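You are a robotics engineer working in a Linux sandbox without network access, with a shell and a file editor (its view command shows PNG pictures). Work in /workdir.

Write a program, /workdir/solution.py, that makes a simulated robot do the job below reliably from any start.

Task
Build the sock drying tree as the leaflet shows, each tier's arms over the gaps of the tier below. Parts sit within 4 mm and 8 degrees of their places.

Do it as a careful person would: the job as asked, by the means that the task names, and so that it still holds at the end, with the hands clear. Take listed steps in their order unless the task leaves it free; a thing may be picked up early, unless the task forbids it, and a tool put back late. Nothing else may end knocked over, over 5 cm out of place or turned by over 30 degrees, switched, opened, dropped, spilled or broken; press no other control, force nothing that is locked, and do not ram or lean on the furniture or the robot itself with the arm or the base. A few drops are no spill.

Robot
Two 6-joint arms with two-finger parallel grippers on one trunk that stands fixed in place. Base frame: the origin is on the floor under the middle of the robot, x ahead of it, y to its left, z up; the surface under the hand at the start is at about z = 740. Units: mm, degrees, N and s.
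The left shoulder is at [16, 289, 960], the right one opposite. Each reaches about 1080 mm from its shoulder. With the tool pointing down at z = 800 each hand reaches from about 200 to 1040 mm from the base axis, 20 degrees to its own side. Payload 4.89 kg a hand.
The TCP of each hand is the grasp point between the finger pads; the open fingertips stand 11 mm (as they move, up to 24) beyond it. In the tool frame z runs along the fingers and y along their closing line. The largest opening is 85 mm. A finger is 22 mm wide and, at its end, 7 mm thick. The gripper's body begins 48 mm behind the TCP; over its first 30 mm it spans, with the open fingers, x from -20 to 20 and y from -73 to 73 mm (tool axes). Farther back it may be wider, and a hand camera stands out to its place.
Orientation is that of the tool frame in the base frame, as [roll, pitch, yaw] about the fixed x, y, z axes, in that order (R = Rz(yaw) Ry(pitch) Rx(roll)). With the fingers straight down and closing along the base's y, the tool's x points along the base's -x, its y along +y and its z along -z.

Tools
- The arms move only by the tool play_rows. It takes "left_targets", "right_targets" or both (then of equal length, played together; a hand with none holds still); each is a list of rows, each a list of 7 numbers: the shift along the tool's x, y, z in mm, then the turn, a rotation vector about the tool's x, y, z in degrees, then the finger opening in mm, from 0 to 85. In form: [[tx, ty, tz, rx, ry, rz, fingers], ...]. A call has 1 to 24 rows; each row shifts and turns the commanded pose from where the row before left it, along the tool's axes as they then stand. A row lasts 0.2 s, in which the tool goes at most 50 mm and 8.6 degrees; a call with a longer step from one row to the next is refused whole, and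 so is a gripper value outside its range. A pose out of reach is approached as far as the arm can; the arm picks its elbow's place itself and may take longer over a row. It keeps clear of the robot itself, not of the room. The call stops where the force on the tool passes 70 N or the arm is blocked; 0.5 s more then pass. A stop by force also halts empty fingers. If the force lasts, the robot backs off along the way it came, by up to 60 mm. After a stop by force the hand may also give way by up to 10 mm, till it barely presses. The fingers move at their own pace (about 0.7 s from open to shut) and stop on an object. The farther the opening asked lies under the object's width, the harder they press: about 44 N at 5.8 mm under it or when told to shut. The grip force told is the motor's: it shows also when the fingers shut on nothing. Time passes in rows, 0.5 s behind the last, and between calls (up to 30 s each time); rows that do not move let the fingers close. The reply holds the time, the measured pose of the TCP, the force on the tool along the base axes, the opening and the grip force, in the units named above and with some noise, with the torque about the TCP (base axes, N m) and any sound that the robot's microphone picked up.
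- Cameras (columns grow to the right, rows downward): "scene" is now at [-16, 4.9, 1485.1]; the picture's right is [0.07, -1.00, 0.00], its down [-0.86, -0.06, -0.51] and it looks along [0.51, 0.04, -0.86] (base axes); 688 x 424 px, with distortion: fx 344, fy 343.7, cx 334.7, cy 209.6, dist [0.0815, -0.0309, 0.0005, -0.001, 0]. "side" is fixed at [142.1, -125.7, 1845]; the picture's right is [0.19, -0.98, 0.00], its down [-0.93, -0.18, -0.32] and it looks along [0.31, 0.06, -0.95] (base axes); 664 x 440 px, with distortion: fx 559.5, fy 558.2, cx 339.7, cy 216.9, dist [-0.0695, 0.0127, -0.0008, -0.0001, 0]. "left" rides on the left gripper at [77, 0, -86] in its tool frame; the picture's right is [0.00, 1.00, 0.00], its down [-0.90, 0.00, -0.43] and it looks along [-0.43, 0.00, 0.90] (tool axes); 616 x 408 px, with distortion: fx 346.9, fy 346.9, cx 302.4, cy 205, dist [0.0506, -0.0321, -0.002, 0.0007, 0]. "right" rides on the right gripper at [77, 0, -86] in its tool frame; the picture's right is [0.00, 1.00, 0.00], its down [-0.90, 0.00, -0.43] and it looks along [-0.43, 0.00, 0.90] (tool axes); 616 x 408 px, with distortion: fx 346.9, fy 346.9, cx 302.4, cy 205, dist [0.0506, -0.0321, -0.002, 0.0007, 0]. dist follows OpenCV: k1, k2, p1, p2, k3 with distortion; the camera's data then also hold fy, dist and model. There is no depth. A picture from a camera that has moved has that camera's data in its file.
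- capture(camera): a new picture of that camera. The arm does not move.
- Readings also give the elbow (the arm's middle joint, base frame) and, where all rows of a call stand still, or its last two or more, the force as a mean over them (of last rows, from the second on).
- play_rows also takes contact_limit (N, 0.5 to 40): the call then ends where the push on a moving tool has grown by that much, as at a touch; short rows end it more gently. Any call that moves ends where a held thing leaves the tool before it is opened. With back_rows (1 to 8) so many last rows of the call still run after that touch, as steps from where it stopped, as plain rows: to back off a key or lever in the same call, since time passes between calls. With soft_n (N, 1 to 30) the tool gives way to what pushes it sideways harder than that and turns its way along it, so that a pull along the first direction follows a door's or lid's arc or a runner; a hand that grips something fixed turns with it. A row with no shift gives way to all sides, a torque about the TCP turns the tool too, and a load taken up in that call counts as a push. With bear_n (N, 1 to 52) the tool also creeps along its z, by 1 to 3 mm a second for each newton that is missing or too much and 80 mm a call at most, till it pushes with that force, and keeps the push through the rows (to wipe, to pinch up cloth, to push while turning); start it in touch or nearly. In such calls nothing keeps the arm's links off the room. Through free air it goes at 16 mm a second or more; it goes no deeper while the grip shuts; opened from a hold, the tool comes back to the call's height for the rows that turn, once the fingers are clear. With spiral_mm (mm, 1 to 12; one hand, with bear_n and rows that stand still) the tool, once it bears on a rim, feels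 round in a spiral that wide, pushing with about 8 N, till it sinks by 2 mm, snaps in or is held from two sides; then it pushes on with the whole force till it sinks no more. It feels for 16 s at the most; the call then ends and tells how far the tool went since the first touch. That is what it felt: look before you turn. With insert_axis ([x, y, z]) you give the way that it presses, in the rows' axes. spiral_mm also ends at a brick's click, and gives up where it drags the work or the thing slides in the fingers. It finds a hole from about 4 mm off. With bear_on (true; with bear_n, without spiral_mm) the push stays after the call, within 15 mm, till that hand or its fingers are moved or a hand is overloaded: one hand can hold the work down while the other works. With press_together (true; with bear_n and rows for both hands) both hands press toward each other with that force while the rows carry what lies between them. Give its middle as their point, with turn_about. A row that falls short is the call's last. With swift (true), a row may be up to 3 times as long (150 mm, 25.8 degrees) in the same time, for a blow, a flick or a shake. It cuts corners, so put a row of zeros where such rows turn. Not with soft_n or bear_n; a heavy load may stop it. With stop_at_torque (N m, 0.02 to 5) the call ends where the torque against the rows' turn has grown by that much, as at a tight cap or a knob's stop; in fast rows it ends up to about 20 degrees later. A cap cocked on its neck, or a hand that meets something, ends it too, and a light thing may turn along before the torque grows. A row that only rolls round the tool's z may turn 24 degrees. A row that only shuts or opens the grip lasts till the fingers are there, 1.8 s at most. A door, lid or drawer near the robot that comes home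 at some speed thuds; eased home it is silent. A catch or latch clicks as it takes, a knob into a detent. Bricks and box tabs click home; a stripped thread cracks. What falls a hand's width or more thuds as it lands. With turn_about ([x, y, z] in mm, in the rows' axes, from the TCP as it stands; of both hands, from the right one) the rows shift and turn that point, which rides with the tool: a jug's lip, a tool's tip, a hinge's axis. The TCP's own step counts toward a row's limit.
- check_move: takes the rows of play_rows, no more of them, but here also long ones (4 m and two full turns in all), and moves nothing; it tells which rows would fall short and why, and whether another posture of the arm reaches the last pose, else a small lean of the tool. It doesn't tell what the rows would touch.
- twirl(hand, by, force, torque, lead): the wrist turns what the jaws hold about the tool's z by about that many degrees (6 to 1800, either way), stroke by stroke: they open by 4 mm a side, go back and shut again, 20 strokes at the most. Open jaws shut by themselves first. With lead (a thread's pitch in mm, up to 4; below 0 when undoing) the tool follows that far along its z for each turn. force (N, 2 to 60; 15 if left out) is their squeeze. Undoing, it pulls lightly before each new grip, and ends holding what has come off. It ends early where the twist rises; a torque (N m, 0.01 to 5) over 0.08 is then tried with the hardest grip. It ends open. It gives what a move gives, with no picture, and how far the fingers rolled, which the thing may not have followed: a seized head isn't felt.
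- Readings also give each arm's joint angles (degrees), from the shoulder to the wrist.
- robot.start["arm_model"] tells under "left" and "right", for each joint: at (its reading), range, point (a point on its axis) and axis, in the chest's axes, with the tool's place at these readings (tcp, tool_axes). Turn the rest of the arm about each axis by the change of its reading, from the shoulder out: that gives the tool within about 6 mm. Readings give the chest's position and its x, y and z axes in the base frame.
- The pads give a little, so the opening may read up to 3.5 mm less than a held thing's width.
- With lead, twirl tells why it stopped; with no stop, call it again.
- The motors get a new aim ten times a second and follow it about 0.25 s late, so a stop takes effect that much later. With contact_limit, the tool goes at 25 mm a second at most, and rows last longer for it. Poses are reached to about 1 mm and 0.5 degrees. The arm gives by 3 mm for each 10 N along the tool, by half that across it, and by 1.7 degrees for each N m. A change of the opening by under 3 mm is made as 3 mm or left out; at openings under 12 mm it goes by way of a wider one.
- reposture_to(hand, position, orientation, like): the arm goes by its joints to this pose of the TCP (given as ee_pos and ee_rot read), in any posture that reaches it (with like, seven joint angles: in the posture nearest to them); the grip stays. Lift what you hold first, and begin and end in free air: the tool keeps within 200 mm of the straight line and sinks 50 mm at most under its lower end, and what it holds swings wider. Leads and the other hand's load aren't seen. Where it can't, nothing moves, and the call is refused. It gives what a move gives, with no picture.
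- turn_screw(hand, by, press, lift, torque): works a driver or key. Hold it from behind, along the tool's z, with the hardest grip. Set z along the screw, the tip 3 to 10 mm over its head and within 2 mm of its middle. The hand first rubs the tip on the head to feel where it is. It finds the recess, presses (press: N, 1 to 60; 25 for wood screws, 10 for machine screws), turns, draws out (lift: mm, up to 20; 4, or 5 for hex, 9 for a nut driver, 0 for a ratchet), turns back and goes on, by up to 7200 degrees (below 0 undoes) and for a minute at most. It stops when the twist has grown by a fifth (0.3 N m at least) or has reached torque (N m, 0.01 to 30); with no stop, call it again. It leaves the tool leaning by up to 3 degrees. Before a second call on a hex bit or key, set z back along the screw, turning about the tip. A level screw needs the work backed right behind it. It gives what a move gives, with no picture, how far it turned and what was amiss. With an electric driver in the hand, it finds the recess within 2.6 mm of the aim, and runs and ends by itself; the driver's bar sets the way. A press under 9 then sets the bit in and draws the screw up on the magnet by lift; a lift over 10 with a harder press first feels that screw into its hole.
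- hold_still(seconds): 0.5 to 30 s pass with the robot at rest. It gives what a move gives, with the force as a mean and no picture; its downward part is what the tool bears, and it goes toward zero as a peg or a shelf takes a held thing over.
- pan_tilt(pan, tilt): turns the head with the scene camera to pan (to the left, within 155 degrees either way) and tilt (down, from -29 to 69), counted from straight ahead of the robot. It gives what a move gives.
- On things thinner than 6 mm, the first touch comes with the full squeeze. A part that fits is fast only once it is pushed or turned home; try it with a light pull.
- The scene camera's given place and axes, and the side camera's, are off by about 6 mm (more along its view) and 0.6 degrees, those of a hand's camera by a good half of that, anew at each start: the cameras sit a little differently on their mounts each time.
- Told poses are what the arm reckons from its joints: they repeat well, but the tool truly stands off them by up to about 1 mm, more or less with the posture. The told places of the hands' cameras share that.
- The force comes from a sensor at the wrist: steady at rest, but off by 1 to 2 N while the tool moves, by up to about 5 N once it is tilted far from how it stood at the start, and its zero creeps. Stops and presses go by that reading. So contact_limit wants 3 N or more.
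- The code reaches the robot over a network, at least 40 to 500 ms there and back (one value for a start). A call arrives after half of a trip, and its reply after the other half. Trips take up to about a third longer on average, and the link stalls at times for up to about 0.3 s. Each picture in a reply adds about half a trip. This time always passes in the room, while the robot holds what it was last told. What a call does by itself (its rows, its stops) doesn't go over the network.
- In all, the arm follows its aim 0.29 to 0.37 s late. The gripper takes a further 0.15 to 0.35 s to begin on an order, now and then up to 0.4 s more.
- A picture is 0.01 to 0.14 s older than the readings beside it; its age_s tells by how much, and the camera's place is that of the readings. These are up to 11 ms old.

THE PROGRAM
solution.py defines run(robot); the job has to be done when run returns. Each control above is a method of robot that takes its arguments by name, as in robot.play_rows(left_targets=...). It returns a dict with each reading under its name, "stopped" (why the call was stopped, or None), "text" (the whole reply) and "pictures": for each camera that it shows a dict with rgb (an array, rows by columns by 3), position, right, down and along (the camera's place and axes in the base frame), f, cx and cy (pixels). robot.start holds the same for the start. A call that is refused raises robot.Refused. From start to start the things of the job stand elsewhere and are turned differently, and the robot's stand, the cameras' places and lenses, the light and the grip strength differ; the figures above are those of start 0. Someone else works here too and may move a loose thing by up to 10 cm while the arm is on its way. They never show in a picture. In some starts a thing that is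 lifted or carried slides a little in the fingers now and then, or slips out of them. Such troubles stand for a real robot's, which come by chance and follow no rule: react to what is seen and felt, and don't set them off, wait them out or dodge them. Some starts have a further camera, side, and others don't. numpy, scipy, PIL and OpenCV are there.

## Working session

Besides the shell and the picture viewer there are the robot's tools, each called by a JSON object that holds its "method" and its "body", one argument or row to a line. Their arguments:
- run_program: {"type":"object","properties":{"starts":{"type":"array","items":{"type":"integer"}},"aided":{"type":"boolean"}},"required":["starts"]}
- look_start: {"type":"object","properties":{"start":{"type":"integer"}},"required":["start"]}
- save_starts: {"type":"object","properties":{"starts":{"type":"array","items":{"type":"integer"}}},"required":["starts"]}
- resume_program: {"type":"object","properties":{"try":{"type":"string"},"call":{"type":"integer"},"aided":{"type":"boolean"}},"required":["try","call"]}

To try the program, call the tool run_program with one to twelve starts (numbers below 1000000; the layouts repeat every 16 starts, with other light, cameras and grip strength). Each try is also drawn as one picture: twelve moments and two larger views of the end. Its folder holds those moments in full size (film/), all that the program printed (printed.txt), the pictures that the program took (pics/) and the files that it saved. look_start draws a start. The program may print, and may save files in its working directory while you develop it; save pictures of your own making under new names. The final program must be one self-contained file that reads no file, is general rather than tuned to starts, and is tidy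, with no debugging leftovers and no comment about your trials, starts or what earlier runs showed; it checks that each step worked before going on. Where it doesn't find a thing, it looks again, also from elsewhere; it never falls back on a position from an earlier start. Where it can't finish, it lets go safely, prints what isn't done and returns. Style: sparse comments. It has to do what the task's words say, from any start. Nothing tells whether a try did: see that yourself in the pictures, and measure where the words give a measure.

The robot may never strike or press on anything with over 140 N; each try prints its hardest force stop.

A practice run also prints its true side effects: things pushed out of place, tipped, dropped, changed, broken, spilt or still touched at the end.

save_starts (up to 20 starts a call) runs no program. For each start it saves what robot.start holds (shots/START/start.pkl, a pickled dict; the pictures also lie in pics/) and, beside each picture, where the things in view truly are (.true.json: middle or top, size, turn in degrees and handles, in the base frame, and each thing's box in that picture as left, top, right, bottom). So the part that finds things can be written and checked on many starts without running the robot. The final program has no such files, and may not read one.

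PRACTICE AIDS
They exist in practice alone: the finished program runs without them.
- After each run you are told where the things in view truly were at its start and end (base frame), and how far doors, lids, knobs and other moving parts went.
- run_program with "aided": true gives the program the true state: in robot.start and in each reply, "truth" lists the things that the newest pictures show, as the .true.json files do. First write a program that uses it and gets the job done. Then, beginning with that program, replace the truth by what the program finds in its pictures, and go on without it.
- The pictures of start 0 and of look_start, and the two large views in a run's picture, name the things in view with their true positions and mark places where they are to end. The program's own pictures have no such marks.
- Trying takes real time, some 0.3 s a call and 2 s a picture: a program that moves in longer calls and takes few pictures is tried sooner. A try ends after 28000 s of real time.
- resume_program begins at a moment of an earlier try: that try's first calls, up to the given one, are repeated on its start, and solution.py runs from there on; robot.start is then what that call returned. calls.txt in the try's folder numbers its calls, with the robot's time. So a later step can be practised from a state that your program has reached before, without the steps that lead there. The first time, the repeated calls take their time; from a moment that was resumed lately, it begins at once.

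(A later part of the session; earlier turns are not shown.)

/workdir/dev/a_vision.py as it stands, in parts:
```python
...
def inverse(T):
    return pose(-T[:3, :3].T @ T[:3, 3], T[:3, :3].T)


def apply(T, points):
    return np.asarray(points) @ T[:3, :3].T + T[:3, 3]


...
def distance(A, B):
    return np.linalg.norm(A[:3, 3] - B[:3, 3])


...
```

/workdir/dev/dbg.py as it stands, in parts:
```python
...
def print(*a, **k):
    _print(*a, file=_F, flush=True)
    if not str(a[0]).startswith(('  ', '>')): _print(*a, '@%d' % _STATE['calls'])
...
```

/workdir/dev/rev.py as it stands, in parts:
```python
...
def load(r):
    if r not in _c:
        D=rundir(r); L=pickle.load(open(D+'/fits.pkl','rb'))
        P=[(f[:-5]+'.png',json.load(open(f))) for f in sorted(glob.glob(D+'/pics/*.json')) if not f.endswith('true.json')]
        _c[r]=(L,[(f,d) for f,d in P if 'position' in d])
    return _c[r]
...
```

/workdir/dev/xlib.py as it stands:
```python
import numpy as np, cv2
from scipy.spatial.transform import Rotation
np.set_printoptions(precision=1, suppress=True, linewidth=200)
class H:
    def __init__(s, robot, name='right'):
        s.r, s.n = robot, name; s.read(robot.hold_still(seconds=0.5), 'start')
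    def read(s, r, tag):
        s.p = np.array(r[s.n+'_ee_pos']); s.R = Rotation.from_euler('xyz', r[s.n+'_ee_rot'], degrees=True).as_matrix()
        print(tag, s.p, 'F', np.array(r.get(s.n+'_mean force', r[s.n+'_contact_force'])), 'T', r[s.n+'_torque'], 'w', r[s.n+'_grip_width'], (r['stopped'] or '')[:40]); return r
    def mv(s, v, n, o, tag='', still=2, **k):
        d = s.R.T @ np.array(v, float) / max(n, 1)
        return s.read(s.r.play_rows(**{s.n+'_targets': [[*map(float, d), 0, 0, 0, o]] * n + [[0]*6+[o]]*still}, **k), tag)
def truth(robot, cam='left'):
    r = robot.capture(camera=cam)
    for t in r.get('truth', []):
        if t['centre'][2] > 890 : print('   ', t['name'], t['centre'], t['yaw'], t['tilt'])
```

{"method": "resume_program", "body": {
  "try": "017_start40",
  "call": 307,
  "aided": true
}}

```text
start 40: the program ran to its end; ended at 624 s after 23 calls; force stops 0; side effects: tree arm is still touched; picture: runs/019_start40/film.png
truly, at the start (base frame, mm): drying tree foot middle [385.0, 19.0, 758.0], turned -21.0 degrees; tree stem middle [496.0, 241.0, 784.0], turned -88.0 degrees; wooden arm middle [289.0, -272.0, 762.0], turned -180.0 degrees; wooden arm middle [322.0, -272.0, 762.0], turned 0.0 degrees; wooden arm middle [354.0, -272.0, 762.0], turned 0.0 degrees; tree stem middle [425.0, 349.0, 784.0], turned -48.0 degrees; wooden arm middle [386.0, -272.0, 762.0], turned 0.0 degrees; wooden arm middle [418.0, -271.0, 762.0], turned 0.0 degrees; wooden arm middle [449.0, -271.0, 762.0], turned -180.0 degrees; tree stem middle [313.0, 266.0, 784.0], turned -118.0 degrees; wooden arm middle [482.0, -271.0, 762.0], turned 0.0 degrees; wooden arm middle [514.0, -271.0, 762.0], turned 0.0 degrees; wooden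 arm middle [545.0, -271.0, 762.0], turned -180.0 degrees; wooden finial middle [317.0, 384.0, 767.0], turned -98.0 degrees; drying tree leaflet middle [771.0, 11.0, 873.0], turned -78.0 degrees; grey stem tray middle [413.0, 306.0, 751.0], turned -98.0 degrees
truly, at the end (base frame, mm): drying tree foot middle [385.0, 19.0, 758.0], turned -21.0 degrees; tree stem middle [386.0, 12.0, 917.0], turned -80.0 degrees; wooden arm middle [401.0, -74.0, 983.0], turned 141.0 degrees; wooden arm middle [321.0, 43.0, 955.0], turned 2.0 degrees; wooden arm middle [436.0, 64.0, 955.0], turned -123.0 degrees; tree stem middle [392.0, 17.0, 857.0], turned -20.0 degrees; wooden arm middle [449.0, -3.0, 895.0], turned 177.0 degrees; wooden arm middle [333.0, -24.0, 895.0], turned 57.0 degrees; wooden arm middle [372.0, 87.0, 895.0], turned -63.0 degrees; tree stem middle [386.0, 12.0, 797.0], turned -80.0 degrees; wooden arm middle [397.0, -47.0, 835.0], turned 117.0 degrees; wooden arm middle [321.0, 43.0, 835.0], turned -3.0 degrees; wooden arm middle [437.0, 64.0, 835.0], turned -123.0 degrees; wooden finial middle [317.0, 384.0, 767.0], turned -98.0 degrees; grey dowel tray middle [417.0, -273.0, 751.0], turned -90.0 degrees; drying tree leaflet middle [771.0, 11.0, 873.0], turned -78.0 degrees
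start [ 400.8  -73.4 1003.3] F [ 1.1 -0.6 -0.1] T [0.02, 0.14, 0.01] w 11.9 
    tree stem [386.0, 11.0, 917.0] -80.0 0
    wooden arm [401.0, -74.0, 985.0] 137.0 45
    wooden arm [321.0, 42.0, 955.0] 5.0 47
    wooden arm [436.0, 63.0, 955.0] -124.0 48
OFF -4.0
aim [ 400.7  -70.5 1005.2] F [ 1.8  0.1 -0.2] T [-0.01, 0.3, -0.01] w 11.9 
near [398.2 -63.1 996.1] F [ 1.6  0.9 -0.7] T [-0.13, 0.28, 0.01] w 11.9 
in 9 [396.8 -53.8 987.5] F [ 1.3 -0.1  0. ] T [-0.03, 0.14, 0.0] w 11.9 
    tree stem [385.0, 13.0, 918.0] -80.0 2
    wooden arm [397.0, -54.0, 969.0] 137.0 45
    wooden arm [320.0, 45.0, 954.0] 6.0 48
    wooden arm [436.0, 65.0, 954.0] -126.0 48
out [ 401.   -70.2 1004.3] F [ 1.4  1.  -0.4] T [-0.12, 0.19, 0.0] w 11.9 
OFF -3.0
aim [ 401.2  -71.2 1004. ] F [ 1.7  1.1 -0.3] T [-0.16, 0.26, -0.01] w 11.9 
near [399.1 -63.7 996.2] F [ 1.6  0.7 -0.1] T [-0.13, 0.27, 0.0] w 11.9 
in 9 [397.2 -53.9 987.4] F [ 0.7 -0.1 -1. ] T [0.02, 0.12, 0.0] w 11.9 
    tree stem [386.0, 12.0, 918.0] -80.0 2
    wooden arm [398.0, -54.0, 969.0] 137.0 45
    wooden arm [321.0, 45.0, 955.0] 5.0 48
    wooden arm [436.0, 65.0, 954.0] -125.0 48
out [ 400.7  -71.5 1002.8] F [ 1.6  0.8 -0.7] T [-0.17, 0.28, 0.0] w 11.9 
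OFF -2.0
aim [ 400.6  -72.5 1004. ] F [ 1.9  0.3 -1. ] T [-0.07, 0.29, -0.02] w 11.9 
near [399.1 -64.  995.5] F [ 1.9  0.8 -0.5] T [-0.18, 0.27, 0.0] w 11.9 
in 9 [397.4 -54.4 986.5] F [ 1.6  0.1 -0.4] T [0.04, 0.25, -0.01] w 11.9 
    tree stem [386.0, 12.0, 917.0] -80.0 1
    wooden arm [398.0, -55.0, 968.0] 137.0 45
    wooden arm [321.0, 44.0, 955.0] 4.0 47
    wooden arm [436.0, 64.0, 955.0] -125.0 48
out [ 400.1  -72.8 1003. ] F [ 0.7  0.6 -0.9] T [-0.06, 0.12, -0.02] w 11.9 
OFF -1.0
aim [ 401.3  -72.6 1002.8] F [ 0.6  0.8 -0.7] T [-0.13, 0.12, -0.01] w 11.9 
near [400.  -64.5 994.6] F [ 0.9  0.9 -1. ] T [-0.11, 0.13, -0.01] w 11.9 
in 9 [398.7 -58.6 990.3] F [ 0.7  1.  -0.5] T [-0.16, 0.12, -0.01] w 11.9 stopped in row 7 (right hand): the force
    tree stem [385.0, 15.0, 918.0] -80.0 4
    wooden arm [399.0, -59.0, 972.0] 141.0 49
    wooden arm [320.0, 48.0, 954.0] 6.0 49
    wooden arm [435.0, 69.0, 954.0] -126.0 49
out [ 400.7  -73.3 1002. ] F [ 0.9  0.5 -0.3] T [-0.09, 0.14, -0.01] w 11.9 
    tree stem [386.0, 12.0, 917.0] -80.0 0
    wooden arm [401.0, -74.0, 983.0] 141.0 49
    wooden arm [321.0, 43.0, 955.0] 2.0 47
    wooden arm [436.0, 64.0, 955.0] -123.0 48
```

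```bash
cd /workdir/dev; cat xlib.py > ../solution.py; cat >> ../solution.py <<'E'
def run(robot):
    h = H(robot)
    u = np.array([np.cos(np.radians(-80.3)), np.sin(np.radians(-80.3)), 0]); Z=np.array([0,0,1.])
    way = u*np.cos(np.radians(22)) + Z*np.sin(np.radians(22))
    for k in range(3):
        h.mv(11*way, 3, 0, 'out')
        truth(robot,'right')
E
sed -i 's/> 890 :/> 910 :/' ../solution.py
```

```text
(no output)
```

{"method": "resume_program", "body": {
  "try": "017_start40",
  "call": 309,
  "aided": true
}}

```text
start 40: the program ran to its end; ended at 605 s after 7 calls; force stops 0; side effects: tree arm is still touched; picture: runs/020_start40/film.png
truly, at the start (base frame, mm): drying tree foot middle [385.0, 19.0, 758.0], turned -21.0 degrees; tree stem middle [496.0, 241.0, 784.0], turned -88.0 degrees; wooden arm middle [289.0, -272.0, 762.0], turned -180.0 degrees; wooden arm middle [322.0, -272.0, 762.0], turned 0.0 degrees; wooden arm middle [354.0, -272.0, 762.0], turned 0.0 degrees; tree stem middle [425.0, 349.0, 784.0], turned -48.0 degrees; wooden arm middle [386.0, -272.0, 762.0], turned 0.0 degrees; wooden arm middle [418.0, -271.0, 762.0], turned 0.0 degrees; wooden arm middle [449.0, -271.0, 762.0], turned -180.0 degrees; tree stem middle [313.0, 266.0, 784.0], turned -118.0 degrees; wooden arm middle [482.0, -271.0, 762.0], turned 0.0 degrees; wooden arm middle [514.0, -271.0, 762.0], turned 0.0 degrees; wooden arm middle [545.0, -271.0, 762.0], turned -180.0 degrees; wooden finial middle [317.0, 384.0, 767.0], turned -98.0 degrees; drying tree leaflet middle [771.0, 11.0, 873.0], turned -78.0 degrees; grey stem tray middle [413.0, 306.0, 751.0], turned -98.0 degrees
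truly, at the end (base frame, mm): drying tree foot middle [385.0, 19.0, 758.0], turned -21.0 degrees; tree stem middle [386.0, 12.0, 917.0], turned -81.0 degrees; wooden arm middle [403.0, -83.0, 972.0], turned 151.0 degrees; wooden arm middle [321.0, 44.0, 955.0], turned -4.0 degrees; wooden arm middle [437.0, 63.0, 955.0], turned -125.0 degrees; tree stem middle [392.0, 17.0, 857.0], turned -21.0 degrees; wooden arm middle [448.0, -4.0, 895.0], turned 176.0 degrees; wooden arm middle [332.0, -23.0, 895.0], turned 56.0 degrees; wooden arm middle [374.0, 87.0, 895.0], turned -64.0 degrees; tree stem middle [386.0, 12.0, 797.0], turned -81.0 degrees; wooden arm middle [396.0, -47.0, 835.0], turned 116.0 degrees; wooden arm middle [321.0, 44.0, 835.0], turned -4.0 degrees; wooden arm middle [437.0, 63.0, 835.0], turned -124.0 degrees; wooden finial middle [317.0, 384.0, 767.0], turned -98.0 degrees; grey dowel tray middle [417.0, -273.0, 751.0], turned -90.0 degrees; drying tree leaflet middle [771.0, 11.0, 873.0], turned -78.0 degrees
start [397.2 -52.5 978.9] F [ 1.1 -1.2  1.8] T [-0.13, 0.17, 0.0] w 11.9 
out [398.6 -61.8 982. ] F [ 1.4  1.  -1.9] T [-0.25, 0.2, 0.01] w 11.9 
    tree stem [385.0, 16.0, 921.0] -81.0 6
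    wooden arm [400.0, -63.0, 963.0] 151.0 61
    wooden arm [321.0, 52.0, 956.0] 7.0 50
    wooden arm [437.0, 71.0, 954.0] -129.0 51
out [400.3 -72.  986.7] F [ 0.6  0.4 -0.6] T [-0.06, 0.08, -0.01] w 11.9 
    tree stem [386.0, 12.0, 917.0] -81.0 0
    wooden arm [401.0, -73.0, 968.0] 151.0 60
    wooden arm [321.0, 44.0, 955.0] -4.0 47
    wooden arm [437.0, 63.0, 955.0] -125.0 47
out [402.6 -82.4 990.8] F [ 1.4 -0.4 -0.7] T [0.09, 0.22, 0.0] w 11.9 
    tree stem [386.0, 12.0, 917.0] -81.0 0
    wooden arm [403.0, -83.0, 972.0] 151.0 60
    wooden arm [321.0, 44.0, 955.0] -4.0 47
    wooden arm [437.0, 63.0, 955.0] -125.0 47
```

```bash
cd /workdir/dev
grep -A4 '^> insert right arm' ../runs/017_start40/log.txt | cut -c1-170 | grep -v fit_top | head -28
cat > mkpoke.py <<'E'
import sys,re
from rev import *
run,fit,offs=sys.argv[1],int(sys.argv[2]),sys.argv[3]
L,P=load(run); A,S=[g['pose'] for g in L[fit]['guesses']]
sock=min((S@t for t in TUBES),key=lambda T:distance(T,A)); r=inverse(sock)@A; tip=apply(r,-24*Z)
print('tip',tip)
src=open('xlib.py').read().replace('> 890 :','> %d and "stem" in t["name"] or abs(np.array(t["centre"])-h0).max()<40:'%(S[2,3]+10)).replace("def truth(robot, cam='left'):","def truth(robot, cam, h0):")
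src+='''
def run(robot):
    h = H(robot); S=np.array(%s); sx,sy,ax=S.T
    ready = h.p - S@np.array(%s)
    truth(robot,'right',h.p)
    for off in %s:
        print('OFF', off)
        h.mv(ready + off*sx - h.p, 2, 0, 'aim')
        h.mv(-12*ax, 3, 0, 'near'); print('   at', (h.p-ready)@S+[0,0,16])
        h.mv(-12*ax, 8, 0, 'in 8', contact_limit=6); print('   at', (h.p-ready)@S+[0,0,16])
        truth(robot,'right',h.p)
        h.mv(12*(ax+0.3*sx), 4, 0, 'flat')
        h.mv(ready + off*sx - h.p, 3, 0, 'out')
    truth(robot,'right',h.p)
'''%(sock[:3,:3].tolist(),(tip-[0,0,16]).tolist(),offs)
src=src.replace("        print(tag,","        if tag in ('in 8','flat'): print(tag,")
open('../solution.py','w').write(src)
E
python3 mkpoke.py 17/40 252 "(-3.5,-5,-6,-7)"
```

```text
> insert right arm/0 t=167 call=94 cpu=39
   fit#138 fit_at_tree arm 0.65/139 [436.1, 58.8, 837.0] d[-0.5, 0.2, -0.8, 1.2, 0.2, -1.2] | stem 0.83/371 [385.4, 19.4, 776.5] d[0.1, 0.1, -0.1, 0.1, 0.0, -0.1] 
   fit#139 fit_at_tree arm 0.86/123 [436.1, 59.0, 837.1] d[-0.6, -0.7, -0.9, 0.1, 0.3, -0.1] | stem 0.80/371 [385.1, 19.8, 776.6] d[-0.2, 0.5, -0.1, 0.1, -0.0, 0.0] 
   play r 24 {'contact_limit': 6} [436.2  60.6 852.2] e [0.8 0.9 1. ] 0.2 F [2.2 0.9 1. ] w 11.9 
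--
> insert right arm/1 t=207 call=114 cpu=43
   fit#150 fit_at_tree arm 0.95/121 [324.5, 42.0, 838.5] d[-0.2, -0.2, -0.8, -0.1, 0.3, 0.1] | stem 0.74/359 [384.8, 19.9, 776.9] d[0.1, 0.1, -0.2, 0.2, -0.1, 0.2] 
   fit#151 fit_at_tree arm 0.95/122 [324.5, 42.0, 838.5] d[-0.1, -0.2, -0.9, -0.1, 0.2, 0.1] | stem 0.74/359 [384.8, 19.9, 776.9] d[0.0, 0.1, -0.2, 0.2, -0.1, 0.2] 
   play r 24 {'contact_limit': 6} [323.5  40.5 853.4] e [-1.2 -0.2  0.8] 0.6 F [ 1.9 -0.3  0.1] w 11.9 
--
> insert right arm/2 t=246 call=134 cpu=47
   fit#162 fit_at_tree arm 0.73/126 [396.9, -43.9, 838.3] d[-0.4, 0.0, -0.5, -0.2, 0.4, 0.2] | stem 0.79/346 [384.8, 19.0, 777.1] d[-0.0, -0.2, -0.2, -0.0, 0.0, 0.0] 
   fit#163 fit_at_tree arm 0.73/126 [396.9, -43.9, 838.3] d[-0.4, 0.0, -0.6, -0.2, 0.3, 0.2] | stem 0.80/345 [384.9, 18.9, 777.1] d[0.0, -0.2, -0.2, -0.0, 0.0, 0.0] 
   play r 24 {'contact_limit': 6} [396.5 -46.1 852.9] e [-0.2 -1.   1.3] 0.5 F [1.4 0.2 1. ] w 11.9 
--
> insert right arm/0 t=337 call=179 cpu=57
   fit#183 fit_at_tree arm 0.86/158 [374.1, 83.2, 898.0] d[-0.3, -0.4, -1.3, -0.0, 0.2, 0.0] | stem 0.73/366 [384.4, 19.6, 837.2] d[-0.2, 0.1, -0.1, 0.0, -0.0, 0.1] 
   fit#184 fit_at_tree arm 0.85/158 [374.1, 83.2, 898.0] d[-0.3, -0.4, -1.3, -0.0, 0.2, 0.0] | stem 0.74/366 [384.4, 19.6, 837.2] d[-0.2, 0.1, -0.1, 0.0, -0.0, 0.1] 
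   play r 24 {'contact_limit': 6} [373.1  84.8 910.6] e [0.5 1.4 0.2] 0.2 F [1.1 1.5 1.6] w 11.9 
--
> insert right arm/1 t=374 call=199 cpu=63
   fit#195 fit_at_tree arm 0.90/90 [334.8, -21.8, 898.0] d[0.7, 0.0, -0.8, 0.1, -0.2, 0.1] | stem 0.71/260 [384.6, 18.9, 836.7] d[0.4, -0.1, -0.4, -0.3, 0.0, -0.0] 
   fit#196 fit_at_tree arm 0.92/90 [334.7, -21.8, 898.0] d[0.7, 0.0, -0.8, 0.1, -0.2, 0.1] | stem 0.71/261 [384.6, 18.8, 836.7] d[0.4, -0.1, -0.4, -0.3, 0.0, -0.0] 
   play r 24 {'contact_limit': 6} [335.3 -20.7 911.6] e [-0.7 -0.   0.1] 0.4 F [ 1.  -0.6  0. ] w 11.9 
--
> insert right arm/2 t=413 call=219 cpu=69
   fit#207 fit_at_tree arm 0.81/123 [446.5, -2.5, 897.3] d[-0.6, -0.2, -1.2, -0.2, 0.1, 0.2] | stem 0.74/350 [385.3, 18.8, 836.5] d[0.1, 0.1, -0.1, 0.1, -0.1, -0.0] 
   fit#208 fit_at_tree arm 0.81/123 [446.5, -2.6, 897.3] d[-0.6, -0.2, -1.2, -0.2, 0.1, 0.2] | stem 0.74/348 [385.3, 18.8, 836.4] d[0.1, 0.1, -0.1, 0.0, -0.1, -0.0] 
tip [-0.17 -0.62 16.88]
```

{"method": "resume_program", "body": {
  "try": "017_start40",
  "call": 307,
  "aided": true
}}

```text
start 40: the program ran to its end; ended at 630 s after 27 calls; force stops 0; side effects: tree arm is still touched; picture: runs/021_start40/film.png
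truly, at the start (base frame, mm): drying tree foot middle [385.0, 19.0, 758.0], turned -21.0 degrees; tree stem middle [496.0, 241.0, 784.0], turned -88.0 degrees; wooden arm middle [289.0, -272.0, 762.0], turned -180.0 degrees; wooden arm middle [322.0, -272.0, 762.0], turned 0.0 degrees; wooden arm middle [354.0, -272.0, 762.0], turned 0.0 degrees; tree stem middle [425.0, 349.0, 784.0], turned -48.0 degrees; wooden arm middle [386.0, -272.0, 762.0], turned 0.0 degrees; wooden arm middle [418.0, -271.0, 762.0], turned 0.0 degrees; wooden arm middle [449.0, -271.0, 762.0], turned -180.0 degrees; tree stem middle [313.0, 266.0, 784.0], turned -118.0 degrees; wooden arm middle [482.0, -271.0, 762.0], turned 0.0 degrees; wooden arm middle [514.0, -271.0, 762.0], turned 0.0 degrees; wooden arm middle [545.0, -271.0, 762.0], turned -180.0 degrees; wooden finial middle [317.0, 384.0, 767.0], turned -98.0 degrees; drying tree leaflet middle [771.0, 11.0, 873.0], turned -78.0 degrees; grey stem tray middle [413.0, 306.0, 751.0], turned -98.0 degrees
truly, at the end (base frame, mm): drying tree foot middle [385.0, 19.0, 758.0], turned -21.0 degrees; tree stem middle [386.0, 12.0, 917.0], turned -79.0 degrees; wooden arm middle [402.0, -69.0, 989.0], turned 137.0 degrees; wooden arm middle [321.0, 43.0, 955.0], turned 1.0 degrees; wooden arm middle [436.0, 64.0, 955.0], turned -123.0 degrees; tree stem middle [392.0, 17.0, 857.0], turned -19.0 degrees; wooden arm middle [449.0, -3.0, 895.0], turned 177.0 degrees; wooden arm middle [333.0, -24.0, 895.0], turned 57.0 degrees; wooden arm middle [372.0, 87.0, 895.0], turned -63.0 degrees; tree stem middle [386.0, 11.0, 797.0], turned -80.0 degrees; wooden arm middle [397.0, -47.0, 835.0], turned 117.0 degrees; wooden arm middle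 [321.0, 42.0, 835.0], turned -3.0 degrees; wooden arm middle [437.0, 63.0, 835.0], turned -123.0 degrees; wooden finial middle [317.0, 384.0, 767.0], turned -98.0 degrees; grey dowel tray middle [417.0, -273.0, 751.0], turned -90.0 degrees; drying tree leaflet middle [771.0, 11.0, 873.0], turned -78.0 degrees
    tree stem [386.0, 11.0, 917.0] -80.0 0
    wooden arm [401.0, -74.0, 985.0] 137.0 45
OFF -3.5
   at [-3.2  0.4  3.9]
in 8 [398.  -53.9 988.1] F [ 0.8 -0.1 -0.4] T [0.0, 0.12, 0.02] w 11.9 
   at [-3.3  0.3 -7.9]
    tree stem [386.0, 13.0, 918.0] -80.0 2
    wooden arm [399.0, -54.0, 969.0] 137.0 45
flat [400.2 -64.2 994.3] F [ 0.6  0.4 -1.5] T [-0.04, 0.13, -0.02] w 11.9 
OFF -5
   at [-4.8 -0.1  4.9]
in 8 [397.6 -53.5 989.3] F [ 1.5  0.7 -0.2] T [-0.15, 0.2, 0.01] w 11.9 
   at [-4.5 -0.1 -7.4]
    tree stem [386.0, 14.0, 918.0] -80.0 3
    wooden arm [398.0, -54.0, 971.0] 137.0 45
flat [399.7 -63.7 995. ] F [ 1.3  0.9 -1.2] T [-0.14, 0.21, -0.01] w 11.9 
OFF -6
   at [-5.9 -0.2  3.8]
in 8 [397.9 -52.7 990.1] F [ 1.   0.1 -1.1] T [-0.03, 0.13, 0.0] w 11.9 
   at [-5.6  0.4 -7.4]
    tree stem [386.0, 15.0, 918.0] -79.0 4
    wooden arm [398.0, -53.0, 971.0] 137.0 45
flat [400.1 -62.7 995.8] F [ 1.2  0.  -1.5] T [-0.02, 0.19, -0.02] w 11.9 
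OFF -7
   at [-7.3  0.1  4.5]
in 8 [397.1 -51.  990.5] F [ 1.2  1.2 -0.6] T [-0.18, 0.15, -0.01] w 11.9 
   at [-7.2 -0.1 -8.4]
    tree stem [385.0, 17.0, 919.0] -79.0 5
    wooden arm [398.0, -51.0, 972.0] 137.0 46
flat [399.  -62.4 996.5] F [ 1.3  0.9 -1.2] T [-0.15, 0.2, -0.01] w 11.9 
    tree stem [386.0, 12.0, 917.0] -79.0 0
    wooden arm [402.0, -69.0, 989.0] 137.0 46
```

```bash
cd /workdir/dev; python3 mkpoke.py 17/40 207 "(-2,-3,-4,-5,-1,0,1,2)"
```

```text
tip [-0.69  0.43 17.44]
```

{"method": "resume_program", "body": {
  "try": "017_start40",
  "call": 221,
  "aided": true
}}

```text
start 40: the program ran to its end; ended at 490 s after 51 calls; force stops 0; side effects: tree arm is still touched; picture: runs/022_start40/film.png
truly, at the start (base frame, mm): drying tree foot middle [385.0, 19.0, 758.0], turned -21.0 degrees; tree stem middle [496.0, 241.0, 784.0], turned -88.0 degrees; wooden arm middle [289.0, -272.0, 762.0], turned -180.0 degrees; wooden arm middle [322.0, -272.0, 762.0], turned 0.0 degrees; wooden arm middle [354.0, -272.0, 762.0], turned 0.0 degrees; tree stem middle [425.0, 349.0, 784.0], turned -48.0 degrees; wooden arm middle [386.0, -272.0, 762.0], turned 0.0 degrees; wooden arm middle [418.0, -271.0, 762.0], turned 0.0 degrees; wooden arm middle [449.0, -271.0, 762.0], turned -180.0 degrees; tree stem middle [313.0, 266.0, 784.0], turned -118.0 degrees; wooden arm middle [482.0, -271.0, 762.0], turned 0.0 degrees; wooden arm middle [514.0, -271.0, 762.0], turned 0.0 degrees; wooden arm middle [545.0, -271.0, 762.0], turned -180.0 degrees; wooden finial middle [317.0, 384.0, 767.0], turned -98.0 degrees; drying tree leaflet middle [771.0, 11.0, 873.0], turned -78.0 degrees; grey stem tray middle [413.0, 306.0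, 751.0], turned -98.0 degrees
truly, at the end (base frame, mm): drying tree foot middle [385.0, 19.0, 758.0], turned -21.0 degrees; tree stem middle [496.0, 241.0, 784.0], turned -88.0 degrees; wooden arm middle [289.0, -272.0, 762.0], turned -180.0 degrees; wooden arm middle [321.0, -272.0, 762.0], turned -180.0 degrees; wooden arm middle [353.0, -272.0, 762.0], turned -180.0 degrees; tree stem middle [393.0, 17.0, 857.0], turned -20.0 degrees; wooden arm middle [475.0, -13.0, 923.0], turned 169.0 degrees; wooden arm middle [333.0, -24.0, 895.0], turned 57.0 degrees; wooden arm middle [373.0, 86.0, 895.0], turned -63.0 degrees; tree stem middle [386.0, 11.0, 797.0], turned -80.0 degrees; wooden arm middle [397.0, -47.0, 835.0], turned 117.0 degrees; wooden arm middle [321.0, 43.0, 835.0], turned -4.0 degrees; wooden arm middle [437.0, 63.0, 835.0], turned -123.0 degrees; wooden finial middle [317.0, 384.0, 767.0], turned -98.0 degrees; grey stem tray middle [413.0, 306.0, 751.0], turned -98.0 degrees; drying tree leaflet middle [771.0, 11.0, 873.0], turned -78.0 degrees
 [393.0, 17.0, 857.0] -20.0 0
    wooden arm [474.0, -13.0, 926.0] 168.0 45
OFF -2
   at [-2.7 -0.4  4.1]
in 8 [455.1  -6.3 923.9] F [ 0.6 -0.3  0.1] T [0.03, 0.11, 0.0] w 11.9 
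   at [-2.4  0.  -8. ]
    tree stem [391.0, 17.0, 858.0] -20.0 2
    wooden arm [456.0, -6.0, 909.0] 168.0 45
flat [465.7  -9.6 930. ] F [ 1.1  0.6 -0.1] T [-0.12, 0.15, -0.03] w 11.9 
OFF -3
   at [-3.   0.6  4.7]
in 8 [454.9  -5.4 924.6] F [ 1.2 -0.2  0.1] T [0.04, 0.18, 0.0] w 11.9 
   at [-3.2  0.8 -7.8]
    tree stem [391.0, 18.0, 858.0] -20.0 3
    wooden arm [455.0, -6.0, 910.0] 169.0 45
flat [465.6  -9.4 930.5] F [ 1.   0.  -0.1] T [-0.03, 0.15, -0.02] w 11.9 
OFF -4
   at [-4.1 -0.1  3.4]
in 8 [453.9  -5.9 924.3] F [ 1.8 -0.3 -0.7] T [0.0, 0.22, -0.01] w 11.9 
   at [-3.6 -0.  -8.6]
    tree stem [390.0, 17.0, 858.0] -20.0 3
    wooden arm [454.0, -6.0, 909.0] 169.0 46
flat [464.1 -10.3 930.4] F [ 0.8  0.4 -0.3] T [-0.1, 0.11, -0.01] w 11.9 
OFF -5
   at [-5.4  0.8  3.3]
in 8 [453.2  -4.9 925.5] F [ 1.4 -0.2 -0.1] T [-0.02, 0.2, 0.02] w 11.9 
   at [-5.1  0.7 -8.4]
    tree stem [389.0, 18.0, 858.0] -20.0 4
    wooden arm [454.0, -5.0, 911.0] 169.0 46
flat [463.3  -8.9 931.7] F [ 0.8  0.6 -0.8] T [-0.12, 0.17, -0.01] w 11.9 
OFF -1
   at [-1.2  0.5  4.1]
in 8 [455.6  -6.1 922.6] F [ 1.5  0.1 -0.7] T [0.01, 0.25, 0.02] w 11.9 
   at [-1.2  0.4 -8.6]
    tree stem [392.0, 17.0, 857.0] -20.0 1
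    wooden arm [456.0, -6.0, 908.0] 169.0 46
flat [466.4 -10.2 928.1] F [ 0.4  0.3 -1.2] T [-0.09, 0.05, -0.02] w 11.9 
OFF 0
   at [0.4 0.6 4.6]
in 8 [457.3  -6.4 921.9] F [ 1.4 -0.4  0.2] T [0.05, 0.22, 0.01] w 11.9 
   at [ 0.5  0.7 -7.9]
    tree stem [393.0, 17.0, 857.0] -19.0 0
    wooden arm [458.0, -6.0, 907.0] 169.0 46
flat [468.  -10.6 928.2] F [0.3 0.5 0. ] T [-0.13, 0.03, -0.02] w 11.9 
OFF 1
   at [1.1 0.4 4. ]
in 8 [457.7  -6.7 921.2] F [ 0.6 -0.   0.4] T [0.02, 0.15, -0.02] w 11.9 
   at [ 1.3  0.5 -8.1]
    tree stem [393.0, 17.0, 857.0] -19.0 0
    wooden arm [458.0, -7.0, 906.0] 169.0 46
flat [467.3 -10.  927.7] F [ 1.1 -0.3 -0.5] T [-0.01, 0.17, -0.01] w 11.9 
OFF 2
   at [1.5 0.5 4.2]
in 8 [461.5  -7.9 925.3] F [ 0.4  0.1 -0.1] T [0.02, 0.16, -0.02] w 11.9 stopped in row 7 (right hand): the force
   at [ 1.3  0.7 -2.4]
    tree stem [393.0, 17.0, 857.0] -19.0 0
    wooden arm [462.0, -8.0, 911.0] 169.0 46
flat [472.5 -12.1 931. ] F [ 1.3  0.  -0.2] T [-0.05, 0.2, -0.03] w 11.9 
    tree stem [393.0, 17.0, 857.0] -20.0 0
    wooden arm [475.0, -13.0, 923.0] 169.0 46
```

```bash
cd /workdir/dev; python3 mkpoke.py 17/40 162 "(-1,-2,-3,-4,0,1,2,3)"
```

```text
tip [-1.87  0.27 17.17]
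```

{"method": "resume_program", "body": {
  "try": "017_start40",
  "call": 136,
  "aided": true
}}

```text
start 40: the program ran to its end; ended at 321 s after 51 calls; force stops 0; side effects: tree arm is still touched; picture: runs/023_start40/film.png
truly, at the start (base frame, mm): drying tree foot middle [385.0, 19.0, 758.0], turned -21.0 degrees; tree stem middle [496.0, 241.0, 784.0], turned -88.0 degrees; wooden arm middle [289.0, -272.0, 762.0], turned -180.0 degrees; wooden arm middle [322.0, -272.0, 762.0], turned 0.0 degrees; wooden arm middle [354.0, -272.0, 762.0], turned 0.0 degrees; tree stem middle [425.0, 349.0, 784.0], turned -48.0 degrees; wooden arm middle [386.0, -272.0, 762.0], turned 0.0 degrees; wooden arm middle [418.0, -271.0, 762.0], turned 0.0 degrees; wooden arm middle [449.0, -271.0, 762.0], turned -180.0 degrees; tree stem middle [313.0, 266.0, 784.0], turned -118.0 degrees; wooden arm middle [482.0, -271.0, 762.0], turned 0.0 degrees; wooden arm middle [514.0, -271.0, 762.0], turned 0.0 degrees; wooden arm middle [545.0, -271.0, 762.0], turned -180.0 degrees; wooden finial middle [317.0, 384.0, 767.0], turned -98.0 degrees; drying tree leaflet middle [771.0, 11.0, 873.0], turned -78.0 degrees; grey stem tray middle [413.0, 306.0, 751.0], turned -98.0 degrees
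truly, at the end (base frame, mm): drying tree foot middle [385.0, 19.0, 758.0], turned -21.0 degrees; tree stem middle [496.0, 241.0, 784.0], turned -88.0 degrees; wooden arm middle [289.0, -272.0, 762.0], turned -180.0 degrees; wooden arm middle [321.0, -272.0, 762.0], turned -180.0 degrees; wooden arm middle [353.0, -272.0, 762.0], turned -180.0 degrees; tree stem middle [425.0, 349.0, 784.0], turned -48.0 degrees; wooden arm middle [385.0, -272.0, 762.0], turned -180.0 degrees; wooden arm middle [417.0, -271.0, 762.0], turned -180.0 degrees; wooden arm middle [449.0, -271.0, 762.0], turned -180.0 degrees; tree stem middle [387.0, 11.0, 797.0], turned -80.0 degrees; wooden arm middle [402.0, -76.0, 863.0], turned 109.0 degrees; wooden arm middle [321.0, 43.0, 835.0], turned -3.0 degrees; wooden arm middle [437.0, 63.0, 835.0], turned -124.0 degrees; wooden finial middle [317.0, 384.0, 767.0], turned -98.0 degrees; grey dowel tray middle [417.0, -273.0, 751.0], turned -90.0 degrees; grey stem tray middle [413.0, 306.0, 751.0], turned -98.0 degrees

   at [-1.2  0.1  4.2]
in 8 [398.2 -57.4 863.6] F [1.4 0.3 0.8] T [-0.07, 0.2, 0.01] w 11.9 
   at [-0.7 -0.2 -7.6]
    tree stem [386.0, 12.0, 797.0] -79.0 1
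    wooden arm [398.0, -57.0, 848.0] 109.0 46
flat [400.4 -68.  868.8] F [ 0.6  0.2 -0.1] T [-0.06, 0.13, 0.0] w 11.9 
OFF -2
   at [-1.7 -0.   3.9]
in 8 [398.7 -56.6 863.9] F [ 1.1 -0.1 -0.1] T [-0.04, 0.14, 0.0] w 11.9 
   at [-1.4  0.4 -7.8]
    tree stem [387.0, 12.0, 798.0] -79.0 2
    wooden arm [399.0, -56.0, 848.0] 109.0 46
flat [400.5 -67.4 869.8] F [ 1.2  0.5 -0.2] T [-0.06, 0.27, 0.01] w 11.9 
OFF -3
   at [-3.   0.1  3.6]
in 8 [399.8 -61.  870.7] F [ 1.9 -0.2  1.3] T [-0.04, 0.24, -0.03] w 11.9 stopped in row 6 (right hand): the force
   at [-3.   0.7  0.2]
    tree stem [386.0, 12.0, 797.0] -80.0 0
    wooden arm [400.0, -60.0, 855.0] 109.0 46
flat [401.6 -71.5 876.4] F [ 0.8  0.2 -0.6] T [-0.08, 0.11, -0.01] w 11.9 
OFF -4
   at [-3.8 -0.8  4.2]
in 8 [399.2 -60.1 871.6] F [1.4 0.3 0.4] T [-0.08, 0.18, 0.0] w 11.9 stopped in row 6 (right hand): the force
   at [-4.4  0.2  0.1]
    tree stem [386.0, 12.0, 797.0] -80.0 0
    wooden arm [399.0, -60.0, 856.0] 109.0 46
flat [400.1 -70.6 877.3] F [ 0.7  0.2 -0.1] T [-0.04, 0.1, 0.01] w 11.9 
OFF 0
   at [-0.2 -0.   4.1]
in 8 [398.2 -58.2 862.7] F [ 1.2 -0.3  0.3] T [0.06, 0.18, -0.01] w 11.9 
   at [ 0.5 -0.4 -7.6]
    tree stem [386.0, 12.0, 797.0] -80.0 0
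    wooden arm [398.0, -57.0, 847.0] 109.0 46
flat [400.1 -68.6 868.6] F [ 1.4  0.7 -0.4] T [-0.16, 0.27, -0.02] w 11.9 
OFF 1
   at [0.6 0.5 4.2]
in 8 [398.6 -58.8 862.1] F [1.  0.3 0.3] T [-0.07, 0.15, 0.02] w 11.9 
   at [ 1.4 -0.1 -7.6]
    tree stem [386.0, 11.0, 797.0] -80.0 0
    wooden arm [399.0, -58.0, 847.0] 109.0 46
flat [400.8 -68.6 867.7] F [ 0.8  0.3 -0.3] T [-0.09, 0.16, -0.03] w 11.9 
OFF 2
   at [ 1.8 -0.3  3.7]
in 8 [399.3 -57.9 861.5] F [0.9 0.9 0.1] T [-0.07, 0.21, 0.0] w 11.9 
   at [ 1.2  0.8 -8.6]
    tree stem [387.0, 11.0, 797.0] -80.0 1
    wooden arm [399.0, -57.0, 846.0] 109.0 46
flat [401.1 -68.7 867.2] F [ 1.4  0.7 -0.3] T [-0.09, 0.25, -0.02] w 11.9 
OFF 3
   at [3.1 0.5 4.3]
in 8 [400.3 -63.9 866.2] F [ 0.6 -0.1  1.7] T [0.06, 0.11, 0.02] w 11.9 stopped in row 7 (right hand): the force
   at [ 2.2  0.7 -0.9]
    tree stem [387.0, 11.0, 797.0] -80.0 0
    wooden arm [400.0, -63.0, 851.0] 109.0 46
flat [402.2 -74.3 870.8] F [ 0.8  0.8 -0.3] T [-0.14, 0.13, -0.01] w 11.9 
    tree stem [387.0, 11.0, 797.0] -80.0 0
    wooden arm [402.0, -76.0, 863.0] 109.0 46
```

```bash
cd /workdir/dev; cat tools.py | head -30; python3 - <<'E'
from rev import *
for D in sorted(glob.glob('/workdir/runs/01[4-7]_start*')):
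    if not os.path.exists(D+'/fits.pkl'): continue
    L=pickle.load(open(D+'/fits.pkl','rb')); B=[]
    for e in L:
        for v in e['views']:
            b=tuple(np.round(v['balance'],2))
            if b not in B and b!=(1,1,1): B.append(b)
    print(D[-11:],' '.join('b/r %.2f g/r %.2f |'%(b[0]/b[2],b[0]/b[1]) for b in B[:2]))
E
```

```text
import sys,pickle,json,time,glob
sys.path.insert(0,'/workdir/dev')
from a_vision import *
np.set_printoptions(precision=2,suppress=True,linewidth=170)
def pic(f):
    if f.endswith('.pkl'): return pickle.load(open(f,'rb'))
    d=json.load(open(f[:-4]+'.json')); d['rgb']=cv2.imread(f)[:,:,::-1].copy(); return d
def overlay(view,items,standing=(),half=None,out=420,label=''):
    keep=view.pose; view.pose=getattr(view,'fitted',keep)
    uv=[view.pixels(view.outline(s,T,[o for o in items if o[1] is not T]+list(standing))[0]) for s,T in items]
    view.pose=keep
    a=np.vstack(uv)
    if len(a)==0: a=np.array([[0,0],view.size])
    c=(a.max(0)+a.min(0))/2; half=half or (a.max(0)-a.min(0)).max()/2+15; sc=out/2/half
    M=np.array([[-sc,0,(c[0]+half)*sc],[0,-sc,(c[1]+half)*sc]])
    im=cv2.warpAffine(np.uint8(255*np.clip(view.rgb[:,:,::-1]/255,0,1)**.8),M,(out,out),flags=cv2.INTER_CUBIC)
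    for u,col in zip(uv,[(0,0,255),(255,0,255),(255,128,0)]*9):
        for p in u@M[:,:2].T+M[:,2]: cv2.circle(im,(int(p[0]*16),int(p[1]*16)),12,col,-1,cv2.LINE_AA,4)
    cv2.putText(im,label,(3,14),0,.45,(0,255,255),1)
    return im
def grid(ims,cols,f='/tmp/v.png'):
    ims=list(ims)
    while len(ims)%cols: ims.append(ims[0]*0)
    cv2.imwrite(f,np.vstack([np.hstack(ims[i:i+cols]) for i in range(0,len(ims),cols)]))
def desc(T): return '%s yaw %.1f z %s'%(T[:3,3].round(2),bearing(T[:3,0]),T[:3,2].round(3).tolist())
exec(open('/workdir/dev/b_find.py').read())
/014_start0 b/r 1.02 g/r 1.01 | b/r 0.99 g/r 1.00 |
/014_start1 b/r 1.03 g/r 1.00 |
014_start10 b/r 1.00 g/r 0.99 | b/r 0.99 g/r 1.01 |
014_start13 b/r 0.84 g/r 0.92 | b/r 0.87 g/r 0.94 |
014_start15 b/r 0.91 g/r 0.96 | b/r 0.94 g/r 0.97 |
/014_start6 b/r 0.93 g/r 0.98 | b/r 0.96 g/r 0.98 |
015_start12 b/r 0.93 g/r 0.98 | b/r 0.96 g/r 1.00 |
015_start14 b/r 0.97 g/r 1.00 | b/r 0.97 g/r 0.99 |
/015_start3 b/r 1.01 g/r 1.04 | b/r 0.97 g/r 1.00 |
/015_start4 b/r 0.97 g/r 1.00 |
/015_start7 b/r 0.94 g/r 1.00 | b/r 0.93 g/r 0.98 |
/015_start9 b/r 0.88 g/r 0.93 | b/r 0.95 g/r 0.99 |
017_start32 b/r 0.95 g/r 0.99 | b/r 0.91 g/r 0.97 |
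017_start33 b/r 0.91 g/r 0.97 | b/r 0.98 g/r 1.01 |
017_start34 b/r 1.02 g/r 1.01 | b/r 0.93 g/r 0.95 |
017_start35 b/r 0.90 g/r 0.95 | b/r 0.90 g/r 0.96 |
017_start36 b/r 0.93 g/r 0.98 | b/r 0.96 g/r 0.98 |
017_start37 b/r 0.91 g/r 0.96 | b/r 0.89 g/r 0.93 |
017_start38 b/r 0.94 g/r 1.00 | b/r 0.94 g/r 0.99 |
017_start39 b/r 0.92 g/r 0.96 |
017_start40 b/r 0.99 g/r 1.00 | b/r 1.06 g/r 1.05 |
017_start41 b/r 0.95 g/r 0.99 | b/r 0.91 g/r 0.96 |
017_start42 b/r 0.95 g/r 0.98 | b/r 0.97 g/r 1.00 |
017_start43 b/r 0.93 g/r 0.98 | b/r 0.93 g/r 0.97 |
```

```bash
ls /workdir/shots | tr '\n' ' '
```

```text
0 1 10 11 12 13 14 15 2 3 4 5 6 7 8 9 
```

{"method": "save_starts", "body": {
  "starts": [1000,1001,1002,1003,1004,1005,1006,1007,1008,1009,1010,1011,1012,1013,1014,1015,1016,1017,1018,1019]
}}

```text
shots/1000: start.pkl, pics/000_scene.true.json, pics/000_right.true.json, pics/000_left.true.json, pics/000_side.true.json
shots/1001: start.pkl, pics/000_scene.true.json, pics/000_right.true.json, pics/000_left.true.json, pics/000_side.true.json
shots/1002: start.pkl, pics/000_scene.true.json, pics/000_right.true.json, pics/000_left.true.json, pics/000_side.true.json
shots/1003: start.pkl, pics/000_scene.true.json, pics/000_right.true.json, pics/000_left.true.json, pics/000_side.true.json
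shots/1004: start.pkl, pics/000_scene.true.json, pics/000_right.true.json, pics/000_left.true.json, pics/000_side.true.json
shots/1005: start.pkl, pics/000_scene.true.json, pics/000_right.true.json, pics/000_left.true.json, pics/000_side.true.json
shots/1006: start.pkl, pics/000_scene.true.json, pics/000_right.true.json, pics/000_left.true.json, pics/000_side.true.json
shots/1007: start.pkl, pics/000_scene.true.json, pics/000_right.true.json, pics/000_left.true.json, pics/000_side.true.json
shots/1008: start.pkl, pics/000_scene.true.json, pics/000_right.true.json, pics/000_left.true.json, pics/000_side.true.json
shots/1009: start.pkl, pics/000_scene.true.json, pics/000_right.true.json, pics/000_left.true.json, pics/000_side.true.json
shots/1010: start.pkl, pics/000_scene.true.json, pics/000_right.true.json, pics/000_left.true.json, pics/000_side.true.json
shots/1011: start.pkl, pics/000_scene.true.json, pics/000_right.true.json, pics/000_left.true.json, pics/000_side.true.json
shots/1012: start.pkl, pics/000_scene.true.json, pics/000_right.true.json, pics/000_left.true.json, pics/000_side.true.json
shots/1013: start.pkl, pics/000_scene.true.json, pics/000_right.true.json, pics/000_left.true.json, pics/000_side.true.json
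shots/1014: start.pkl, pics/000_scene.true.json, pics/000_right.true.json, pics/000_left.true.json, pics/000_side.true.json
shots/1015: start.pkl, pics/000_scene.true.json, pics/000_right.true.json, pics/000_left.true.json, pics/000_side.true.json
shots/1016: start.pkl, pics/000_scene.true.json, pics/000_right.true.json, pics/000_left.true.json, pics/000_side.true.json
shots/1017: start.pkl, pics/000_scene.true.json, pics/000_right.true.json, pics/000_left.true.json, pics/000_side.true.json
shots/1018: start.pkl, pics/000_scene.true.json, pics/000_right.true.json, pics/000_left.true.json, pics/000_side.true.json
shots/1019: start.pkl, pics/000_scene.true.json, pics/000_right.true.json, pics/000_left.true.json, pics/000_side.true.json
```

{"method": "save_starts", "body": {
  "starts": [1020,1021,1022,1023,1024,1025,1026,1027,1028,1029,1030,1031,1032,1033,1034,1035,1036,1037,1038,1039]
}}

```text
shots/1020: start.pkl, pics/000_scene.true.json, pics/000_right.true.json, pics/000_left.true.json, pics/000_side.true.json
shots/1021: start.pkl, pics/000_scene.true.json, pics/000_right.true.json, pics/000_left.true.json, pics/000_side.true.json
shots/1022: start.pkl, pics/000_scene.true.json, pics/000_right.true.json, pics/000_left.true.json, pics/000_side.true.json
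shots/1023: start.pkl, pics/000_scene.true.json, pics/000_right.true.json, pics/000_left.true.json, pics/000_side.true.json
shots/1024: start.pkl, pics/000_scene.true.json, pics/000_right.true.json, pics/000_left.true.json, pics/000_side.true.json
shots/1025: start.pkl, pics/000_scene.true.json, pics/000_right.true.json, pics/000_left.true.json, pics/000_side.true.json
shots/1026: start.pkl, pics/000_scene.true.json, pics/000_right.true.json, pics/000_left.true.json, pics/000_side.true.json
shots/1027: start.pkl, pics/000_scene.true.json, pics/000_right.true.json, pics/000_left.true.json, pics/000_side.true.json
shots/1028: start.pkl, pics/000_scene.true.json, pics/000_right.true.json, pics/000_left.true.json, pics/000_side.true.json
shots/1029: start.pkl, pics/000_scene.true.json, pics/000_right.true.json, pics/000_left.true.json, pics/000_side.true.json
shots/1030: start.pkl, pics/000_scene.true.json, pics/000_right.true.json, pics/000_left.true.json, pics/000_side.true.json
shots/1031: start.pkl, pics/000_scene.true.json, pics/000_right.true.json, pics/000_left.true.json, pics/000_side.true.json
shots/1032: start.pkl, pics/000_scene.true.json, pics/000_right.true.json, pics/000_left.true.json, pics/000_side.true.json
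shots/1033: start.pkl, pics/000_scene.true.json, pics/000_right.true.json, pics/000_left.true.json, pics/000_side.true.json
shots/1034: start.pkl, pics/000_scene.true.json, pics/000_right.true.json, pics/000_left.true.json, pics/000_side.true.json
shots/1035: start.pkl, pics/000_scene.true.json, pics/000_right.true.json, pics/000_left.true.json, pics/000_side.true.json
shots/1036: start.pkl, pics/000_scene.true.json, pics/000_right.true.json, pics/000_left.true.json, pics/000_side.true.json
shots/1037: start.pkl, pics/000_scene.true.json, pics/000_right.true.json, pics/000_left.true.json, pics/000_side.true.json
shots/1038: start.pkl, pics/000_scene.true.json, pics/000_right.true.json, pics/000_left.true.json, pics/000_side.true.json
shots/1039: start.pkl, pics/000_scene.true.json, pics/000_right.true.json, pics/000_left.true.json, pics/000_side.true.json
```

{"method": "save_starts", "body": {
  "starts": [1040,1041,1042,1043,1044,1045,1046,1047,1048,1049,1050,1051,1052,1053,1054,1055,1056,1057,1058,1059]
}}

```text
shots/1040: start.pkl, pics/000_scene.true.json, pics/000_right.true.json, pics/000_left.true.json, pics/000_side.true.json
shots/1041: start.pkl, pics/000_scene.true.json, pics/000_right.true.json, pics/000_left.true.json, pics/000_side.true.json
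shots/1042: start.pkl, pics/000_scene.true.json, pics/000_right.true.json, pics/000_left.true.json, pics/000_side.true.json
shots/1043: start.pkl, pics/000_scene.true.json, pics/000_right.true.json, pics/000_left.true.json, pics/000_side.true.json
shots/1044: start.pkl, pics/000_scene.true.json, pics/000_right.true.json, pics/000_left.true.json, pics/000_side.true.json
shots/1045: start.pkl, pics/000_scene.true.json, pics/000_right.true.json, pics/000_left.true.json, pics/000_side.true.json
shots/1046: start.pkl, pics/000_scene.true.json, pics/000_right.true.json, pics/000_left.true.json, pics/000_side.true.json
shots/1047: start.pkl, pics/000_scene.true.json, pics/000_right.true.json, pics/000_left.true.json, pics/000_side.true.json
shots/1048: start.pkl, pics/000_scene.true.json, pics/000_right.true.json, pics/000_left.true.json, pics/000_side.true.json
shots/1049: start.pkl, pics/000_scene.true.json, pics/000_right.true.json, pics/000_left.true.json, pics/000_side.true.json
shots/1050: start.pkl, pics/000_scene.true.json, pics/000_right.true.json, pics/000_left.true.json, pics/000_side.true.json
shots/1051: start.pkl, pics/000_scene.true.json, pics/000_right.true.json, pics/000_left.true.json, pics/000_side.true.json
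shots/1052: start.pkl, pics/000_scene.true.json, pics/000_right.true.json, pics/000_left.true.json, pics/000_side.true.json
shots/1053: start.pkl, pics/000_scene.true.json, pics/000_right.true.json, pics/000_left.true.json, pics/000_side.true.json
shots/1054: start.pkl, pics/000_scene.true.json, pics/000_right.true.json, pics/000_left.true.json, pics/000_side.true.json
shots/1055: start.pkl, pics/000_scene.true.json, pics/000_right.true.json, pics/000_left.true.json, pics/000_side.true.json
shots/1056: start.pkl, pics/000_scene.true.json, pics/000_right.true.json, pics/000_left.true.json, pics/000_side.true.json
shots/1057: start.pkl, pics/000_scene.true.json, pics/000_right.true.json, pics/000_left.true.json, pics/000_side.true.json
shots/1058: start.pkl, pics/000_scene.true.json, pics/000_right.true.json, pics/000_left.true.json, pics/000_side.true.json
shots/1059: start.pkl, pics/000_scene.true.json, pics/000_right.true.json, pics/000_left.true.json, pics/000_side.true.json
```

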